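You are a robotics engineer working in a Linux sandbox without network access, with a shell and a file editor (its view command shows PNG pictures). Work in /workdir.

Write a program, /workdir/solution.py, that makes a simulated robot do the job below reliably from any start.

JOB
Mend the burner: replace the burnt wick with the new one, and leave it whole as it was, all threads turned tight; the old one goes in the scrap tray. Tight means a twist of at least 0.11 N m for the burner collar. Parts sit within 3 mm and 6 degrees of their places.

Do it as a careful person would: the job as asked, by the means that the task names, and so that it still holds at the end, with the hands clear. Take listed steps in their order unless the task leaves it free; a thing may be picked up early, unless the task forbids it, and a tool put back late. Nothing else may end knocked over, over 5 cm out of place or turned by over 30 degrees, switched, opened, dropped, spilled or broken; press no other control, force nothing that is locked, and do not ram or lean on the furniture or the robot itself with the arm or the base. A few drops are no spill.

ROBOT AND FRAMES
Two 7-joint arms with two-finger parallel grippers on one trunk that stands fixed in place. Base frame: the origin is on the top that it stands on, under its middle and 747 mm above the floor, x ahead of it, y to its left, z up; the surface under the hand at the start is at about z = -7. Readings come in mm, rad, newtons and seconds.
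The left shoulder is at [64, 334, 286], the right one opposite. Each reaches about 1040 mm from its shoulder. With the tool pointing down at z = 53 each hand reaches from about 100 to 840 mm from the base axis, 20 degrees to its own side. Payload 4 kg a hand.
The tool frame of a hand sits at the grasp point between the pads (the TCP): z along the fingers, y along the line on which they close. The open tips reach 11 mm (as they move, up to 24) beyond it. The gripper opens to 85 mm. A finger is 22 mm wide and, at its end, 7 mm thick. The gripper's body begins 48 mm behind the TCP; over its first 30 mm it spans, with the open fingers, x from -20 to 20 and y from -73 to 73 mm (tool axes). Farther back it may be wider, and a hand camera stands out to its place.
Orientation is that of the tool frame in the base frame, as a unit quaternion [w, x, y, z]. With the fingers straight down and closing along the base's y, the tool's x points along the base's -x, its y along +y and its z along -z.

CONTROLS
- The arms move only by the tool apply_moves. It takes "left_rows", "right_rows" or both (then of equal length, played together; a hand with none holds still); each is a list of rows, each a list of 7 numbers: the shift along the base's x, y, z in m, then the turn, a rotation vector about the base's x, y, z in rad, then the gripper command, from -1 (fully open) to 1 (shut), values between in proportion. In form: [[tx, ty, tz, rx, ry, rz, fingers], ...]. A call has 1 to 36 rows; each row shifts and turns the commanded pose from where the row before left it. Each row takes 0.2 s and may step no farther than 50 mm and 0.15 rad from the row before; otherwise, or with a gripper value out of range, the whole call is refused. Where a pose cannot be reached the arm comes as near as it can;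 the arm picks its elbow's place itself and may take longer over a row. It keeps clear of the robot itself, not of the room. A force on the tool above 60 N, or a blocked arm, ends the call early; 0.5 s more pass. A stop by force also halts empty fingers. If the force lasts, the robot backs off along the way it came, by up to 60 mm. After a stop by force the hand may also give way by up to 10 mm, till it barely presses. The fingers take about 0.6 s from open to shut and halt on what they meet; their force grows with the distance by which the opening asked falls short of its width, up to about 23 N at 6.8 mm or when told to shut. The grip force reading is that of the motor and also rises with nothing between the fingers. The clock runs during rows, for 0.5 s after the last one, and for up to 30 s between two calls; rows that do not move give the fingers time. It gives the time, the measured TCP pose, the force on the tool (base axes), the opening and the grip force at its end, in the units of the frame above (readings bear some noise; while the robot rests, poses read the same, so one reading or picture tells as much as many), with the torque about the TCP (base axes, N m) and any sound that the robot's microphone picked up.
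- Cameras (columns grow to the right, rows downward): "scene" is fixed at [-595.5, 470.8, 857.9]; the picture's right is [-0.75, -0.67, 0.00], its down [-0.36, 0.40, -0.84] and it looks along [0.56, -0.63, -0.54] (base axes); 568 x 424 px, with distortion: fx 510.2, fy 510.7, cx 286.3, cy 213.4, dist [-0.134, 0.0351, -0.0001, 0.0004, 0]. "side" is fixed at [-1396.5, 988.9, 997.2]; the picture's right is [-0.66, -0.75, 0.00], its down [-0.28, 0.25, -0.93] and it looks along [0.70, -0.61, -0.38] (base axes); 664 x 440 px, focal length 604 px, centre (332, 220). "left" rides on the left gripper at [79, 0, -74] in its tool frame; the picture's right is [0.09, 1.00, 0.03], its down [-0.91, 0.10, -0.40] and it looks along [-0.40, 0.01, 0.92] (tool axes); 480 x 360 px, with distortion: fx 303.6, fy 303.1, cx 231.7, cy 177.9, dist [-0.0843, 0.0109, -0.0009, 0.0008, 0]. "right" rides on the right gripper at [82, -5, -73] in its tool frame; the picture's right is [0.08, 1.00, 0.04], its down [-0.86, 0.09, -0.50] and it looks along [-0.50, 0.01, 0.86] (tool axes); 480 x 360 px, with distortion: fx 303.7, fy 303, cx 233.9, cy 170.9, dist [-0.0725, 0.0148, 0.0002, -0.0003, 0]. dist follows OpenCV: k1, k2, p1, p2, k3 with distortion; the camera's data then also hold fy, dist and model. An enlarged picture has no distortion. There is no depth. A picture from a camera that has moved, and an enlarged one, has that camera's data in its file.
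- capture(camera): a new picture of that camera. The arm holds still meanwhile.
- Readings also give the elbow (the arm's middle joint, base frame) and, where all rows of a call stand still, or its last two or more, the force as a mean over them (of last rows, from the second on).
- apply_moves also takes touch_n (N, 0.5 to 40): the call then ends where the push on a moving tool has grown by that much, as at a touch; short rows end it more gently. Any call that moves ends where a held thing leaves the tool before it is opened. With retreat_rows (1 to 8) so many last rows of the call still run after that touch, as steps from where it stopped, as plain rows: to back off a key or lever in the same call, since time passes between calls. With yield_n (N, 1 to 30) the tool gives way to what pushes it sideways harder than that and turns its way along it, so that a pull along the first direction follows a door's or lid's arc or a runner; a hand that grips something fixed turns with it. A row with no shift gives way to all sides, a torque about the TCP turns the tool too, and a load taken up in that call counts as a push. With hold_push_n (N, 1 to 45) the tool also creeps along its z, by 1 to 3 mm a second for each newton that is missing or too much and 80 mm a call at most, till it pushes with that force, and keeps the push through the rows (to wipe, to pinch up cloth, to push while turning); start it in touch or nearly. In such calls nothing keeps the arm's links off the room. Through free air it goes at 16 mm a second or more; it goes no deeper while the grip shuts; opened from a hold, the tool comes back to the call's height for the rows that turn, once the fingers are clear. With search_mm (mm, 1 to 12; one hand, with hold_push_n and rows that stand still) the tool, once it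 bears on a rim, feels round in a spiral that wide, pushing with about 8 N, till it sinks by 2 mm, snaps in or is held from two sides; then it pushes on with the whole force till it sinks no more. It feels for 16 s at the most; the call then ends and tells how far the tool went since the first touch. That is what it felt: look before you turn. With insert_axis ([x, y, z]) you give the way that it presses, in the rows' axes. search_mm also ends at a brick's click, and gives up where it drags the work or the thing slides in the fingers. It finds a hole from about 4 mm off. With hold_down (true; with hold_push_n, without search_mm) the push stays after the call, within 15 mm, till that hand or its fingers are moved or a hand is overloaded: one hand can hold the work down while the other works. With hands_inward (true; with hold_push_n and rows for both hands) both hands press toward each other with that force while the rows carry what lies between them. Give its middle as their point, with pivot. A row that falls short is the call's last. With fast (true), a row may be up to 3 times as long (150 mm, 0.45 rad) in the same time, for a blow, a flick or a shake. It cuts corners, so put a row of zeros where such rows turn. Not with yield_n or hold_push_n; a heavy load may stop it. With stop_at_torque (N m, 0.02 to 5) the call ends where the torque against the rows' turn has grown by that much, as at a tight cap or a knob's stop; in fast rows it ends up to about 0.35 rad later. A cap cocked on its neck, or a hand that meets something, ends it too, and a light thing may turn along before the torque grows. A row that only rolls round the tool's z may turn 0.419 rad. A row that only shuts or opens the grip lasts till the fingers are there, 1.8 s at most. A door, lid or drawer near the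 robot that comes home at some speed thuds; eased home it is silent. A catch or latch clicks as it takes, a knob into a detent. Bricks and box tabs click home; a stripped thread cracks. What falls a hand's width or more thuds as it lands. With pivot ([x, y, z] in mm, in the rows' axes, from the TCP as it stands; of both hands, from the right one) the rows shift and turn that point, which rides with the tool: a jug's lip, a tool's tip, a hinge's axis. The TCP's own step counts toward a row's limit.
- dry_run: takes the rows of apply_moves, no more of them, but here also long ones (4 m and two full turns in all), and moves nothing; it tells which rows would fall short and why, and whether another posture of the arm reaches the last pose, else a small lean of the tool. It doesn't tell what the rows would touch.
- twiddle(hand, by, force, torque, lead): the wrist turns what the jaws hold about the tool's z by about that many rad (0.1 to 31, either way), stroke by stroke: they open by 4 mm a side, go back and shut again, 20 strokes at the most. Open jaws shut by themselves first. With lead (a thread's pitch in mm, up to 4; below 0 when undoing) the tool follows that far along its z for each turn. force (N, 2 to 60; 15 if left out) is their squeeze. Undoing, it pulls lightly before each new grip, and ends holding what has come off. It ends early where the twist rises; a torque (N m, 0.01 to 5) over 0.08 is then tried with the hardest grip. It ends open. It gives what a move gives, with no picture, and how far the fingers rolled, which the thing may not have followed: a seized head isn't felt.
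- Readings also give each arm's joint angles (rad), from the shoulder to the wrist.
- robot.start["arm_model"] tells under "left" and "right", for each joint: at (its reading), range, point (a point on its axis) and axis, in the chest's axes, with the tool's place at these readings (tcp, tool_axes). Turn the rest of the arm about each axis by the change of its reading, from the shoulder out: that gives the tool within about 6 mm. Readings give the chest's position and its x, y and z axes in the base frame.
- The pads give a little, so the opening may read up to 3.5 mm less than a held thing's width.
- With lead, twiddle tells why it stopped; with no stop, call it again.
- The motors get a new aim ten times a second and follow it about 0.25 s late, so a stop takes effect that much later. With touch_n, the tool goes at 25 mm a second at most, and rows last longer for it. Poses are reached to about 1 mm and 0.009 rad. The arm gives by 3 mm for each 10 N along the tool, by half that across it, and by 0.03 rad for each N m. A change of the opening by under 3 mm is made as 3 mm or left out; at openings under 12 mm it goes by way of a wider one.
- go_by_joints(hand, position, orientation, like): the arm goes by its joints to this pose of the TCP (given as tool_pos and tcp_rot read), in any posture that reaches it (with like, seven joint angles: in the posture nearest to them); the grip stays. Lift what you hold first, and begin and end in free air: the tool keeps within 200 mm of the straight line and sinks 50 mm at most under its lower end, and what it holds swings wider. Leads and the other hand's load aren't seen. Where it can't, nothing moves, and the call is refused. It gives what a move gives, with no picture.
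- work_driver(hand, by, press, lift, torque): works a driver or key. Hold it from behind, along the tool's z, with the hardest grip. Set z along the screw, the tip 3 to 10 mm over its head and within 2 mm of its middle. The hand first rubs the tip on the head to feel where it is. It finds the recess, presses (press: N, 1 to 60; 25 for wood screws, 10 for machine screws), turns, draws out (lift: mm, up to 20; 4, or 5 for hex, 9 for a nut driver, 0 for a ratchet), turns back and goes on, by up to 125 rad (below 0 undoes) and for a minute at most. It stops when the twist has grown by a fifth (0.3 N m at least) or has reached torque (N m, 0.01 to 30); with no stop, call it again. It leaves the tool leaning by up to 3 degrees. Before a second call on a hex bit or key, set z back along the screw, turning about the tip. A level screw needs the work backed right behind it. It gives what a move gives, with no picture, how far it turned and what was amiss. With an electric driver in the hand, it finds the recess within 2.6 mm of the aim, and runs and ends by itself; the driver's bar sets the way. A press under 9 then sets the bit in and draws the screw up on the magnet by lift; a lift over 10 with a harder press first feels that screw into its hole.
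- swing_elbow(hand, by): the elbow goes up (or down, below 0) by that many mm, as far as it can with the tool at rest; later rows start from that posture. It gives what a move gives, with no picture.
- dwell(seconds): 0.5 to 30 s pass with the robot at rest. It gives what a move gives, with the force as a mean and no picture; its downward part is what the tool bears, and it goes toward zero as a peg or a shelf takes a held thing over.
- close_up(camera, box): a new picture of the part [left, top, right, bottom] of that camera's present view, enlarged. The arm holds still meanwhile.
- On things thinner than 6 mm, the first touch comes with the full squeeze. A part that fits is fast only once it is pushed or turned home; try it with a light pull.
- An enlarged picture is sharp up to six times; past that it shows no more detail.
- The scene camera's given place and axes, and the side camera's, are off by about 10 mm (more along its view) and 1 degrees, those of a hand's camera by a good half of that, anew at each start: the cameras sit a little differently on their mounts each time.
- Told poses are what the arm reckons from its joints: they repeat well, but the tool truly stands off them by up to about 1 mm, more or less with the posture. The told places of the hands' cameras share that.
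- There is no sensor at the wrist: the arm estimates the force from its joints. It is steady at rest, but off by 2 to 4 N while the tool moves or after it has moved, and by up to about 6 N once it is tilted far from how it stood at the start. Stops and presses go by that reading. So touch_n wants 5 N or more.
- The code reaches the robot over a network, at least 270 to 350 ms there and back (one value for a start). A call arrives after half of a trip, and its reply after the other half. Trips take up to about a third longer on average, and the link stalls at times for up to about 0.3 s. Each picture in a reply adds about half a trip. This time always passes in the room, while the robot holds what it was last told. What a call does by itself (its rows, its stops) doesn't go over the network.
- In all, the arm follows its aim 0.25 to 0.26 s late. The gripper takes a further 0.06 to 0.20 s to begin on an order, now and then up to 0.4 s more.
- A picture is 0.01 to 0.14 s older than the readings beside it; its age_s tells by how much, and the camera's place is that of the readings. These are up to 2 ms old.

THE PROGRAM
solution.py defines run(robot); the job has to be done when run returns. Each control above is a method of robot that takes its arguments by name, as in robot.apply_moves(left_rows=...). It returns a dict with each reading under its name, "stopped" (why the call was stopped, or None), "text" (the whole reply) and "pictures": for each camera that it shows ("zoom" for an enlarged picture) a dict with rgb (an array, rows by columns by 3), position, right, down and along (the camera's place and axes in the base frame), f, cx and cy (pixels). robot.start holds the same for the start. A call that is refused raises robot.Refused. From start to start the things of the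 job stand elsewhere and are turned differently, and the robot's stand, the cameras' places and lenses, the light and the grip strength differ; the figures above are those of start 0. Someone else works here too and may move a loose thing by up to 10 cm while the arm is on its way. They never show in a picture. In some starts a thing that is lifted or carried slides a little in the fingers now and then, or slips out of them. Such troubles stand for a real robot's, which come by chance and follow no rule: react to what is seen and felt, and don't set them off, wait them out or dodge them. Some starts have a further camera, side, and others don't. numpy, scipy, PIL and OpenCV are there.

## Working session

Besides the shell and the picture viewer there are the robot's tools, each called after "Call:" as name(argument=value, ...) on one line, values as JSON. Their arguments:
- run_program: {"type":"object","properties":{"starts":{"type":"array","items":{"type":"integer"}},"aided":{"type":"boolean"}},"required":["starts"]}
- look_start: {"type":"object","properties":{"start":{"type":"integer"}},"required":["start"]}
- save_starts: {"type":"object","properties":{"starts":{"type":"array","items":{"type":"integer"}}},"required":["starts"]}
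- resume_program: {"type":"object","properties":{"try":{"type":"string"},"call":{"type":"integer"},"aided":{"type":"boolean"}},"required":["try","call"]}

Start 0 reads:
time: 0.0
left_tool_pos: [456.6, -52.5, 365.9]
left_tcp_rot: [0.0, 0.0, 1.0, 0.0]
left_contact_force: [0.1, -0.1, 0.0]
left_ft_torque: [0.04, 0.01, -0.01]
left_finger_gap: 85.2
left_gripper_force: 0.1
left_joint angles: [0.792, 0.606, 0.065, 0.826, -0.037, 1.712, 2.398]
left_elbow: [231.9, 163.0, 631.9]
right_tool_pos: [423.3, -462.6, 361.6]
right_tcp_rot: [0.001, -0.001, 1.0, -0.001]
right_contact_force: [0.1, 0.1, 0.0]
right_ft_torque: [0.0, 0.01, 0.0]
right_finger_gap: 85.2
right_gripper_force: 0.3
right_joint angles: [0.604, 0.339, 1.347, 1.518, -0.33, 1.545, -2.402]
right_elbow: [186.1, -256.1, 681.0]
chest position: [0.0, -0.2, 285.8]
chest axes: [[1.0, 0.0005, 0.0], [-0.0005, 1.0, 0.0], [0.0, 0.0, 1.0]]
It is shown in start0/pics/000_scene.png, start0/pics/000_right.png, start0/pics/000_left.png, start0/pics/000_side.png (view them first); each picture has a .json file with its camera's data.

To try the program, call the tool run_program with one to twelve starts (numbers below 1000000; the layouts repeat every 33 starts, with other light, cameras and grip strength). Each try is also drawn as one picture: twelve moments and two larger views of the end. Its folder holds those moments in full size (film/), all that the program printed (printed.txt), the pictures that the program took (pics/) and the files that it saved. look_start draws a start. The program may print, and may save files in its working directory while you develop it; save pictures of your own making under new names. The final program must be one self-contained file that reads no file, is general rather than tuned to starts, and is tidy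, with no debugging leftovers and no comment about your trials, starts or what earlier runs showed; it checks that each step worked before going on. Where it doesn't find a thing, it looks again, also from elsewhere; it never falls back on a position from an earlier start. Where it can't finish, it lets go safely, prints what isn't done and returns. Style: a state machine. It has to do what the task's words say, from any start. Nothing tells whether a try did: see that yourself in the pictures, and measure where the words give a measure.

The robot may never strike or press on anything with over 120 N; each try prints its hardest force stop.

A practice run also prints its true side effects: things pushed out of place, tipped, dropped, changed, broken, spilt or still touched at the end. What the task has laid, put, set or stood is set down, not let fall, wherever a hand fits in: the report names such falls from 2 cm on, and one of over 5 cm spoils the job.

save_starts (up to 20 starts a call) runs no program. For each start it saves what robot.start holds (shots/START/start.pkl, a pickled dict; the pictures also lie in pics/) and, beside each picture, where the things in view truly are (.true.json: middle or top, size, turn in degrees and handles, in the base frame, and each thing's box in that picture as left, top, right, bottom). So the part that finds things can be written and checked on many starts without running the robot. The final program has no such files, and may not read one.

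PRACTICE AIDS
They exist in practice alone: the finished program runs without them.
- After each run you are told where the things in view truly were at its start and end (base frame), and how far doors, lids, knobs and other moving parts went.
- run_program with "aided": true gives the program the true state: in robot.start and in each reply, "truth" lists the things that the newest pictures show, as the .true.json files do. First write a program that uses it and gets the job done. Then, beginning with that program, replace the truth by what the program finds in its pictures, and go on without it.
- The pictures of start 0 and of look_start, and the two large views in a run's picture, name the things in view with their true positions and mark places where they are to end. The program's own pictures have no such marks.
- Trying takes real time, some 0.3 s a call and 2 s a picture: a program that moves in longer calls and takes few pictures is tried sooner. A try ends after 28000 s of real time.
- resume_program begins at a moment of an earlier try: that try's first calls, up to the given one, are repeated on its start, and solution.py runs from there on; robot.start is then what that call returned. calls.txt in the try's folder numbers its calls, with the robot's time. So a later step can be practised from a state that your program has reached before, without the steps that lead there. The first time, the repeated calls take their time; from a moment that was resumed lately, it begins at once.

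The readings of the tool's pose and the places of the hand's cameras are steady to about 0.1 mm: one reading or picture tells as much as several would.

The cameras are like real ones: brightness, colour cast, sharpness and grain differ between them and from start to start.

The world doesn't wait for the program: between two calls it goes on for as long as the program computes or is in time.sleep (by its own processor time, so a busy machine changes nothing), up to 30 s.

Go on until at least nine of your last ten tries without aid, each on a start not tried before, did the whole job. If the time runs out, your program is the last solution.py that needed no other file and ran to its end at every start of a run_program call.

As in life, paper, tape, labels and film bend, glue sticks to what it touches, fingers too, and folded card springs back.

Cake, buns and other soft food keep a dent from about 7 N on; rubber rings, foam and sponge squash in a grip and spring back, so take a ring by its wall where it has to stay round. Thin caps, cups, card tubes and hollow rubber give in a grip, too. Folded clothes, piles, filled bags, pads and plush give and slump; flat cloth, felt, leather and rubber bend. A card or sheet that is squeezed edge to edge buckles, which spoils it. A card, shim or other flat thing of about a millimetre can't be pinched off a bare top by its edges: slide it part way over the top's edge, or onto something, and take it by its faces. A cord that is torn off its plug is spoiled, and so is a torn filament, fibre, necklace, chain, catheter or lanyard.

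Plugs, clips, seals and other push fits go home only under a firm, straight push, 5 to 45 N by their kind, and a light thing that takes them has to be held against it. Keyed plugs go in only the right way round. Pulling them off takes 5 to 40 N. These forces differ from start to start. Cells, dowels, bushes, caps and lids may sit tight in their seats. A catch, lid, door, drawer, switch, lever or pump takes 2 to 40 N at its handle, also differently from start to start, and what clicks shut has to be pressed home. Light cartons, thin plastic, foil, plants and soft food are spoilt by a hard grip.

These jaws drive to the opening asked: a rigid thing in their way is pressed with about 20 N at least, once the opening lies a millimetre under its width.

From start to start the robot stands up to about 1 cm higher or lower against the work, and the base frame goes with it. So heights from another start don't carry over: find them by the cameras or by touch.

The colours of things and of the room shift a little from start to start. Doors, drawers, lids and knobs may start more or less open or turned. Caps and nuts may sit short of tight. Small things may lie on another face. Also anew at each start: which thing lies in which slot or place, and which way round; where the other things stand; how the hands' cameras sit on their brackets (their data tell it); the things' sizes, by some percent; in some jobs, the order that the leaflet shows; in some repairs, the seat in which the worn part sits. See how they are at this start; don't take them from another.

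```bash
cd /workdir; ls -laR . | head -50; cat start0/pics/*.json; nproc; python3 -c "import cv2, scipy, numpy; print(cv2.__version__, scipy.__version__, numpy.__version__)"
```

```text
.:
total 16
drwxr-xr-x  4 agent agent 4096 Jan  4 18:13 .
drwxr-xr-x 22 root  root  4096 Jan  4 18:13 ..
drwxr-xr-x  2 agent agent 4096 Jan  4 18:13 pics
drwxr-xr-x  3 agent agent 4096 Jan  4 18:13 start0

./pics:
total 8
drwxr-xr-x 2 agent agent 4096 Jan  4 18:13 .
drwxr-xr-x 4 agent agent 4096 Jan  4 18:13 ..

./start0:
total 12
drwxr-xr-x 3 agent agent 4096 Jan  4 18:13 .
drwxr-xr-x 4 agent agent 4096 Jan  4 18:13 ..
drwxr-xr-x 2 agent agent 4096 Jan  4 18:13 pics

./start0/pics:
total 1308
drwxr-xr-x 2 agent agent   4096 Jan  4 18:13 .
drwxr-xr-x 3 agent agent   4096 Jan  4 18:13 ..
-rw-r--r-- 1 agent agent    275 Jan  1  1970 000_left.json
-rw-r--r-- 1 agent agent 243957 Jan  1  1970 000_left.png
-rw-r--r-- 1 agent agent    274 Jan  1  1970 000_right.json
-rw-r--r-- 1 agent agent 254477 Jan  1  1970 000_right.png
-rw-r--r-- 1 agent agent    274 Jan  1  1970 000_scene.json
-rw-r--r-- 1 agent agent 347099 Jan  1  1970 000_scene.png
-rw-r--r-- 1 agent agent    198 Jan  1  1970 000_side.json
-rw-r--r-- 1 agent agent 461770 Jan  1  1970 000_side.png
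{"position": [376.2, -51.7, 439.5], "right": [-0.0925, 0.9953, -0.0305], "down": [0.9111, 0.0969, 0.4007], "along": [0.4016, 0.0093, -0.9157], "f": 303.6, "cx": 231.7, "cy": 177.9, "fy": 303.1, "dist": [-0.0843, 0.0109, -0.0009, 0.0008, 0], "model": "radial", "age_s": 0.034}{"position": [341.1, -468.4, 433.7], "right": [-0.0817, 0.9959, -0.0405], "down": [0.8607, 0.091, 0.501], "along": [0.5025, 0.0061, -0.8645], "f": 303.7, "cx": 233.9, "cy": 170.9, "fy": 303.0, "dist": [-0.0725, 0.0148, 0.0002, -0.0003, 0], "model": "radial", "age_s": 0.034}{"position": [-595.5, 470.8, 857.9], "right": [-0.7456, -0.6663, 0.0], "down": [-0.3593, 0.4021, -0.8421], "along": [0.5611, -0.6279, -0.5393], "f": 510.2, "cx": 286.3, "cy": 213.4, "fy": 510.7, "dist": [-0.134, 0.0351, -0.0001, 0.0004, 0], "model": "radial", "age_s": 0.12}{"position": [-1396.5, 988.9, 997.2], "right": [-0.6607, -0.7507, 0.0], "down": [-0.2823, 0.2485, -0.9266], "along": [0.6956, -0.6122, -0.3761], "f": 604.4, "cx": 332.0, "cy": 220.0, "age_s": 0.129}2
4.12.0 1.16.1 2.3.5
```

View /workdir/start0/pics/000_scene.png

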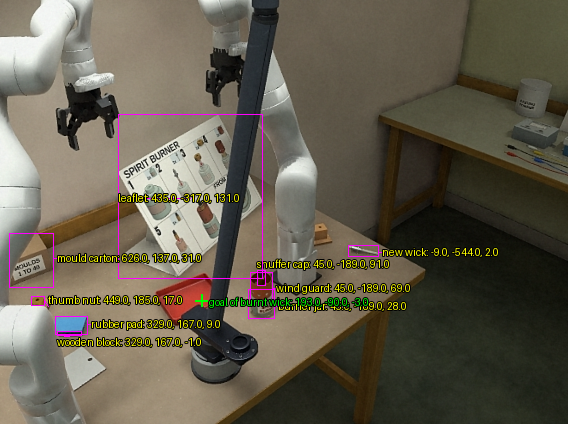

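View /workdir/start0/pics/000_right.png

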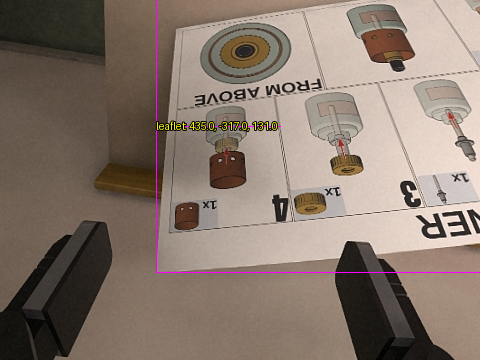

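View /workdir/start0/pics/000_left.png

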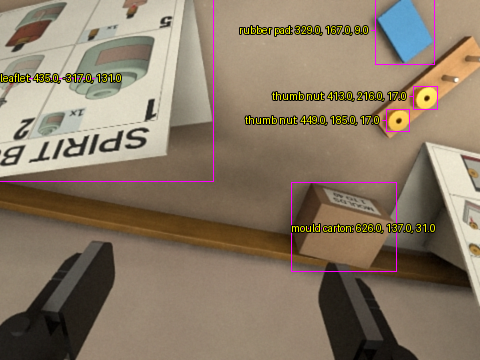

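View /workdir/start0/pics/000_side.png

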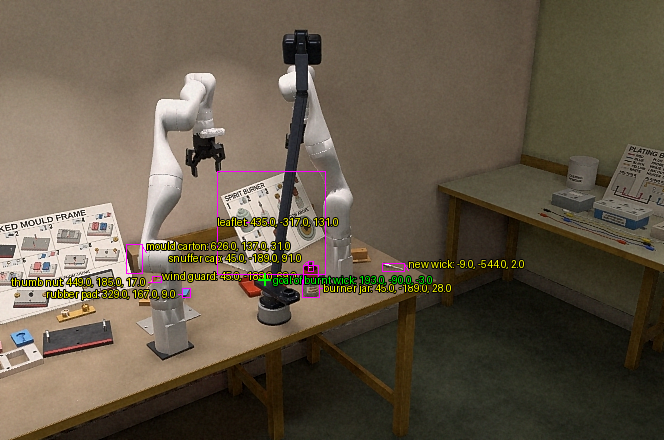

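Call:
save_starts(starts=[0,1,2,3,4,5,6,7,8,9,10,11,12,13,14,15,16,17,18,19])

```text
shots/0: start.pkl, pics/000_scene.true.json, pics/000_right.true.json, pics/000_left.true.json, pics/000_side.true.json
shots/1: start.pkl, pics/000_scene.true.json, pics/000_right.true.json, pics/000_left.true.json, pics/000_side.true.json
shots/2: start.pkl, pics/000_scene.true.json, pics/000_right.true.json, pics/000_left.true.json, pics/000_side.true.json
shots/3: start.pkl, pics/000_scene.true.json, pics/000_right.true.json, pics/000_left.true.json, pics/000_side.true.json
shots/4: start.pkl, pics/000_scene.true.json, pics/000_right.true.json, pics/000_left.true.json, pics/000_side.true.json
shots/5: start.pkl, pics/000_scene.true.json, pics/000_right.true.json, pics/000_left.true.json, pics/000_side.true.json
shots/6: start.pkl, pics/000_scene.true.json, pics/000_right.true.json, pics/000_left.true.json, pics/000_side.true.json
shots/7: start.pkl, pics/000_scene.true.json, pics/000_right.true.json, pics/000_left.true.json, pics/000_side.true.json
shots/8: start.pkl, pics/000_scene.true.json, pics/000_right.true.json, pics/000_left.true.json, pics/000_side.true.json
shots/9: start.pkl, pics/000_scene.true.json, pics/000_right.true.json, pics/000_left.true.json, pics/000_side.true.json
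shots/10: start.pkl, pics/000_scene.true.json, pics/000_right.true.json, pics/000_left.true.json, pics/000_side.true.json
shots/11: start.pkl, pics/000_scene.true.json, pics/000_right.true.json, pics/000_left.true.json, pics/000_side.true.json
shots/12: start.pkl, pics/000_scene.true.json, pics/000_right.true.json, pics/000_left.true.json, pics/000_side.true.json
shots/13: start.pkl, 
shots/14: start.pkl, pics/000_scene.true.json, pics/000_right.true.json, pics/000_left.true.json, pics/000_side.true.json
shots/15: start.pkl, pics/000_scene.true.json, pics/000_right.true.json, pics/000_left.true.json, pics/000_side.true.json
shots/16: start.pkl, pics/000_scene.true.json, pics/000_right.true.json, pics/000_left.true.json, pics/000_side.true.json
shots/17: start.pkl, pics/000_scene.true.json, pics/000_right.true.json, pics/000_left.true.json, pics/000_side.true.json
shots/18: start.pkl, pics/000_scene.true.json, pics/000_right.true.json, pics/000_left.true.json, pics/000_side.true.json
shots/19: start.pkl, pics/000_scene.true.json, pics/000_right.true.json, pics/000_left.true.json, pics/000_side.true.json
```

Call:
look_start(start=1)

```text
time: 0.0
left_tool_pos: [458.1, -38.8, 365.5]
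left_tcp_rot: [0.0, 0.0, 1.0, 0.0]
left_contact_force: [-0.1, 0.0, 0.2]
left_ft_torque: [0.02, -0.01, 0.0]
left_finger_gap: 85.2
left_gripper_force: 0.1
left_joint angles: [0.745, 0.579, -0.002, 0.874, 0.0, 1.688, 2.396]
left_elbow: [233.1, 177.9, 638.0]
right_tool_pos: [376.1, -538.3, 327.7]
right_tcp_rot: [-0.001, 0.001, 1.0, 0.001]
right_contact_force: [0.0, -0.1, 0.0]
right_ft_torque: [0.0, -0.01, 0.0]
right_finger_gap: 85.2
right_gripper_force: 0.1
right_joint angles: [-0.215, 0.171, 0.45, 1.616, -0.077, 1.374, -2.47]
right_elbow: [132.2, -352.1, 700.1]
chest position: [0.1, -0.1, 285.6]
chest axes: [[1.0, 0.0004, 0.0], [-0.0004, 1.0, 0.0], [0.0, 0.0, 1.0]]
pictures: runs/002_start1/pics/000_scene.png, runs/002_start1/pics/000_right.png, runs/002_start1/pics/000_left.png, runs/002_start1/pics/000_side.png
```

```bash
cd /workdir; ls shots/0 shots/0/pics shots/13 shots/13/pics; cat shots/0/pics/000_scene.true.json; echo; python3 -c "
import pickle
d=pickle.load(open('shots/0/start.pkl','rb'))
for k,v in d.items():
    if k=='pictures':
        for c,p in v.items(): print(c,{a:(b if a!='rgb' else b.shape) for a,b in p.items()})
    else: print(k,':',v)
"
```

```text
shots/0:
pics
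start.pkl

shots/0/pics:
000_left.json
000_left.png
000_left.true.json
000_right.json
000_right.png
000_right.true.json
000_scene.json
000_scene.png
000_scene.true.json
000_side.json
000_side.png
000_side.true.json

shots/13:
pics
start.pkl

shots/13/pics:
000_left.json
000_left.png
000_right.json
000_right.png
000_scene.json
000_scene.png
000_side.json
000_side.png
{"time_s": 0.0, "things": [{"name": "burner jar", "centre": [45.0, -189.0, 28.0], "size": [60.0, 60.0, 70.0], "yaw": -104.0, "tilt": 0, "foot_top_z": [-7.0, 63.0], "box": [248, 289, 274, 318]}, {"name": "new wick", "centre": [-9.0, -544.0, 2.0], "size": [22.0, 22.0, 86.0], "yaw": 118.0, "tilt": 82, "foot_top_z": [-14.0, 19.0], "box": [348, 245, 378, 256]}, {"name": "wind guard", "centre": [45.0, -189.0, 69.0], "size": [50.0, 50.0, 43.0], "yaw": -104.0, "tilt": 0, "foot_top_z": [47.0, 90.0], "box": [250, 272, 272, 300]}, {"name": "snuffer cap", "centre": [45.0, -189.0, 91.0], "size": [19.0, 19.0, 45.0], "yaw": -104.0, "tilt": 0, "foot_top_z": [68.0, 114.0], "box": [257, 270, 265, 285]}, {"name": "scrap tray", "top": [193.0, -90.0, -3.0], "size": [131.0, 108.0], "yaw": -104.0}, {"name": "leaflet", "centre": [435.0, -317.0, 131.0], "size": [434.0, 199.0, 274.0], "yaw": -77.0, "tilt": 0, "foot_top_z": [-7.0, 268.0], "box": [118, 114, 262, 278]}, {"name": "mould carton", "centre": [626.0, 137.0, 31.0], "size": [121.0, 93.0, 75.0], "yaw": -100.0, "tilt": 0, "foot_top_z": [-7.0, 68.0], "box": [9, 233, 53, 287]}, {"name": "thumb nut", "centre": [449.0, 185.0, 17.0], "size": [29.0, 29.0, 15.0], "yaw": -41.0, "tilt": 0, "foot_top_z": [9.0, 24.0], "box": [31, 296, 44, 305]}, {"name": "rubber pad", "centre": [329.0, 167.0, 9.0], "size": [47.0, 73.0, 7.0], "yaw": -44.0, "tilt": 0, "foot_top_z": [5.0, 12.0], "box": [55, 316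, 87, 334]}, {"name": "thumb nut", "centre": [413.0, 216.0, 17.0], "size": [29.0, 29.0, 15.0], "yaw": -41.0, "tilt": 0, "foot_top_z": [9.0, 24.0]}, {"name": "wooden block", "centre": [329.0, 167.0, -1.0], "size": [31.0, 58.0, 12.0], "yaw": -44.0, "tilt": 0, "foot_top_z": [-7.0, 5.0], "box": [57, 331, 81, 335]}]}
stopped : None
text : time: 0.0
left_tool_pos: [456.6, -52.5, 365.9]
left_tcp_rot: [0.0, 0.0, 1.0, 0.0]
left_contact_force: [0.1, -0.1, 0.0]
left_ft_torque: [0.04, 0.01, -0.01]
left_finger_gap: 85.2
left_gripper_force: 0.1
left_joint angles: [0.792, 0.606, 0.065, 0.826, -0.037, 1.712, 2.398]
left_elbow: [231.9, 163.0, 631.9]
right_tool_pos: [423.3, -462.6, 361.6]
right_tcp_rot: [0.001, -0.001, 1.0, -0.001]
right_contact_force: [0.1, 0.1, 0.0]
right_ft_torque: [0.0, 0.01, 0.0]
right_finger_gap: 85.2
right_gripper_force: 0.3
right_joint angles: [0.604, 0.339, 1.347, 1.518, -0.33, 1.545, -2.402]
right_elbow: [186.1, -256.1, 681.0]
chest position: [0.0, -0.2, 285.8]
chest axes: [[1.0, 0.0005, 0.0], [-0.0005, 1.0, 0.0], [0.0, 0.0, 1.0]]
time : 0.0
left_tool_pos : [456.6, -52.5, 365.9]
left_tcp_rot : [0.0, 0.0, 1.0, 0.0]
left_contact_force : [0.1, -0.1, 0.0]
left_ft_torque : [0.04, 0.01, -0.01]
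left_finger_gap : 85.2
left_gripper_force : 0.1
left_joint angles : [0.792, 0.606, 0.065, 0.826, -0.037, 1.712, 2.398]
left_elbow : [231.9, 163.0, 631.9]
right_tool_pos : [423.3, -462.6, 361.6]
right_tcp_rot : [0.001, -0.001, 1.0, -0.001]
right_contact_force : [0.1, 0.1, 0.0]
right_ft_torque : [0.0, 0.01, 0.0]
right_finger_gap : 85.2
right_gripper_force : 0.3
right_joint angles : [0.604, 0.339, 1.347, 1.518, -0.33, 1.545, -2.402]
right_elbow : [186.1, -256.1, 681.0]
chest position : [0.0, -0.2, 285.8]
chest axes : [[1.0, 0.0005, 0.0], [-0.0005, 1.0, 0.0], [0.0, 0.0, 1.0]]
scene {'position': array([-595.5,  470.8,  857.9]), 'right': array([-0.7456, -0.6663,  0.    ]), 'down': array([-0.3593,  0.4021, -0.8421]), 'along': array([ 0.5611, -0.6279, -0.5393]), 'f': 510.2, 'cx': 286.3, 'cy': 213.4, 'fy': 510.7, 'dist': array([-1.34e-01,  3.51e-02, -1.00e-04,  4.00e-04,  0.00e+00]), 'model': 'radial', 'age_s': 0.12, 'rgb': (424, 568, 3)}
right {'position': array([ 341.1, -468.4,  433.7]), 'right': array([-0.0817,  0.9959, -0.0405]), 'down': array([0.8607, 0.091 , 0.501 ]), 'along': array([ 0.5025,  0.0061, -0.8645]), 'f': 303.7, 'cx': 233.9, 'cy': 170.9, 'fy': 303.0, 'dist': array([-0.0725,  0.0148,  0.0002, -0.0003,  0.    ]), 'model': 'radial', 'age_s': 0.034, 'rgb': (360, 480, 3)}
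left {'position': array([376.2, -51.7, 439.5]), 'right': array([-0.0925,  0.9953, -0.0305]), 'down': array([0.9111, 0.0969, 0.4007]), 'along': array([ 0.4016,  0.0093, -0.9157]), 'f': 303.6, 'cx': 231.7, 'cy': 177.9, 'fy': 303.1, 'dist': array([-0.0843,  0.0109, -0.0009,  0.0008,  0.    ]), 'model': 'radial', 'age_s': 0.034, 'rgb': (360, 480, 3)}
side {'position': array([-1396.5,   988.9,   997.2]), 'right': array([-0.6607, -0.7507,  0.    ]), 'down': array([-0.2823,  0.2485, -0.9266]), 'along': array([ 0.6956, -0.6122, -0.3761]), 'f': 604.4, 'cx': 332.0, 'cy': 220.0, 'age_s': 0.129, 'rgb': (440, 664, 3)}
arm_model : {'left': {'at': [0.7922, 0.60563, 0.0651, 0.82519, -0.03718, 1.71269, 2.39738], 'range': [[-3.05433, 3.05433], [-2.19911, 2.19911], [-3.05433, 3.05433], [0.03491, 2.53073], [-3.05433, 3.05433], [-2.04204, 2.04204], [-3.05433, 3.05433]], 'point': [[60.0, 330.0, -128.3], [63.8, 333.8, 0.0], [152.5, 253.0, 173.0], [232.3, 163.0, 345.7], [379.8, 18.5, 374.7], [456.9, -52.6, 389.6], [456.7, -52.6, 222.2]], 'axis': [[0.0, 0.0, -1.0], [0.7119, 0.7022, 0.0], [0.3998, -0.4053, 0.8221], [0.6729, 0.7388, 0.037], [0.7285, -0.6705, 0.1404], [0.6772, 0.7358, 0.0002], [-0.0006, 0.0008, -1.0]], 'slides': [False, False, False, False, False, False, False], 'tcp': [456.6, -52.5, 80.1], 'tool_axes': [[-1.0, -0.0002, 0.0006], [-0.0002, 1.0, 0.0008], [-0.0006, 0.0008, -1.0]]}, 'right': {'at': [0.60406, 0.33912, 1.34757, 1.51756, -0.33074, 1.54514, -2.40175], 'range': [[-3.05433, 3.05433], [-2.19911, 2.19911], [-3.05433, 3.05433], [0.03491, 2.53073], [-3.05433, 3.05433], [-2.04204, 2.04204], [-3.05433, 3.05433]], 'point': [[60.0, -330.0, -128.3], [63.1, -334.4, 0.0], [124.3, -299.9, 198.4], [185.9, -255.7, 394.8], [344.0, -391.4, 387.8], [422.4, -462.6, 385.3], [422.9, -462.7, 217.9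]], 'axis': [[0.0, 0.0, 1.0], [-0.568, 0.823, 0.0], [-0.2738, -0.189, -0.943], [0.6311, 0.7046, -0.3244], [-0.7393, 0.673, 0.0234], [0.6731, 0.7395, 0.0003], [-0.0019, 0.0013, 1.0]], 'slides': [False, False, False, False, False, False, False], 'tcp': [423.1, -462.9, 75.8], 'tool_axes': [[-1.0, -0.0014, -0.0019], [-0.0014, 1.0, -0.0013], [0.0019, -0.0013, -1.0]]}}
```

Call:
save_starts(starts=[20,21,22,23,24,25,26,27,28,29,30,31,32])

```text
shots/20: start.pkl, pics/000_scene.true.json, pics/000_right.true.json, pics/000_left.true.json, pics/000_side.true.json
shots/21: start.pkl, pics/000_scene.true.json, pics/000_right.true.json, pics/000_left.true.json, pics/000_side.true.json
shots/22: start.pkl, pics/000_scene.true.json, pics/000_right.true.json, pics/000_left.true.json, pics/000_side.true.json
shots/23: start.pkl, pics/000_scene.true.json, pics/000_right.true.json, pics/000_left.true.json, pics/000_side.true.json
shots/24: start.pkl, pics/000_scene.true.json, pics/000_right.true.json, pics/000_left.true.json, pics/000_side.true.json
shots/25: start.pkl, pics/000_scene.true.json, pics/000_right.true.json, pics/000_left.true.json, pics/000_side.true.json
shots/26: start.pkl, pics/000_scene.true.json, pics/000_right.true.json, pics/000_left.true.json, pics/000_side.true.json
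shots/27: start.pkl, pics/000_scene.true.json, pics/000_right.true.json, pics/000_left.true.json, pics/000_side.true.json
shots/28: start.pkl, pics/000_scene.true.json, pics/000_right.true.json, pics/000_left.true.json, pics/000_side.true.json
shots/29: start.pkl, pics/000_scene.true.json, pics/000_right.true.json, pics/000_left.true.json, pics/000_side.true.json
shots/30: start.pkl, pics/000_scene.true.json, pics/000_right.true.json, pics/000_left.true.json, pics/000_side.true.json
shots/31: start.pkl, pics/000_scene.true.json, pics/000_right.true.json, pics/000_left.true.json, pics/000_side.true.json
shots/32: start.pkl, pics/000_scene.true.json, pics/000_right.true.json, pics/000_left.true.json, pics/000_side.true.json
```

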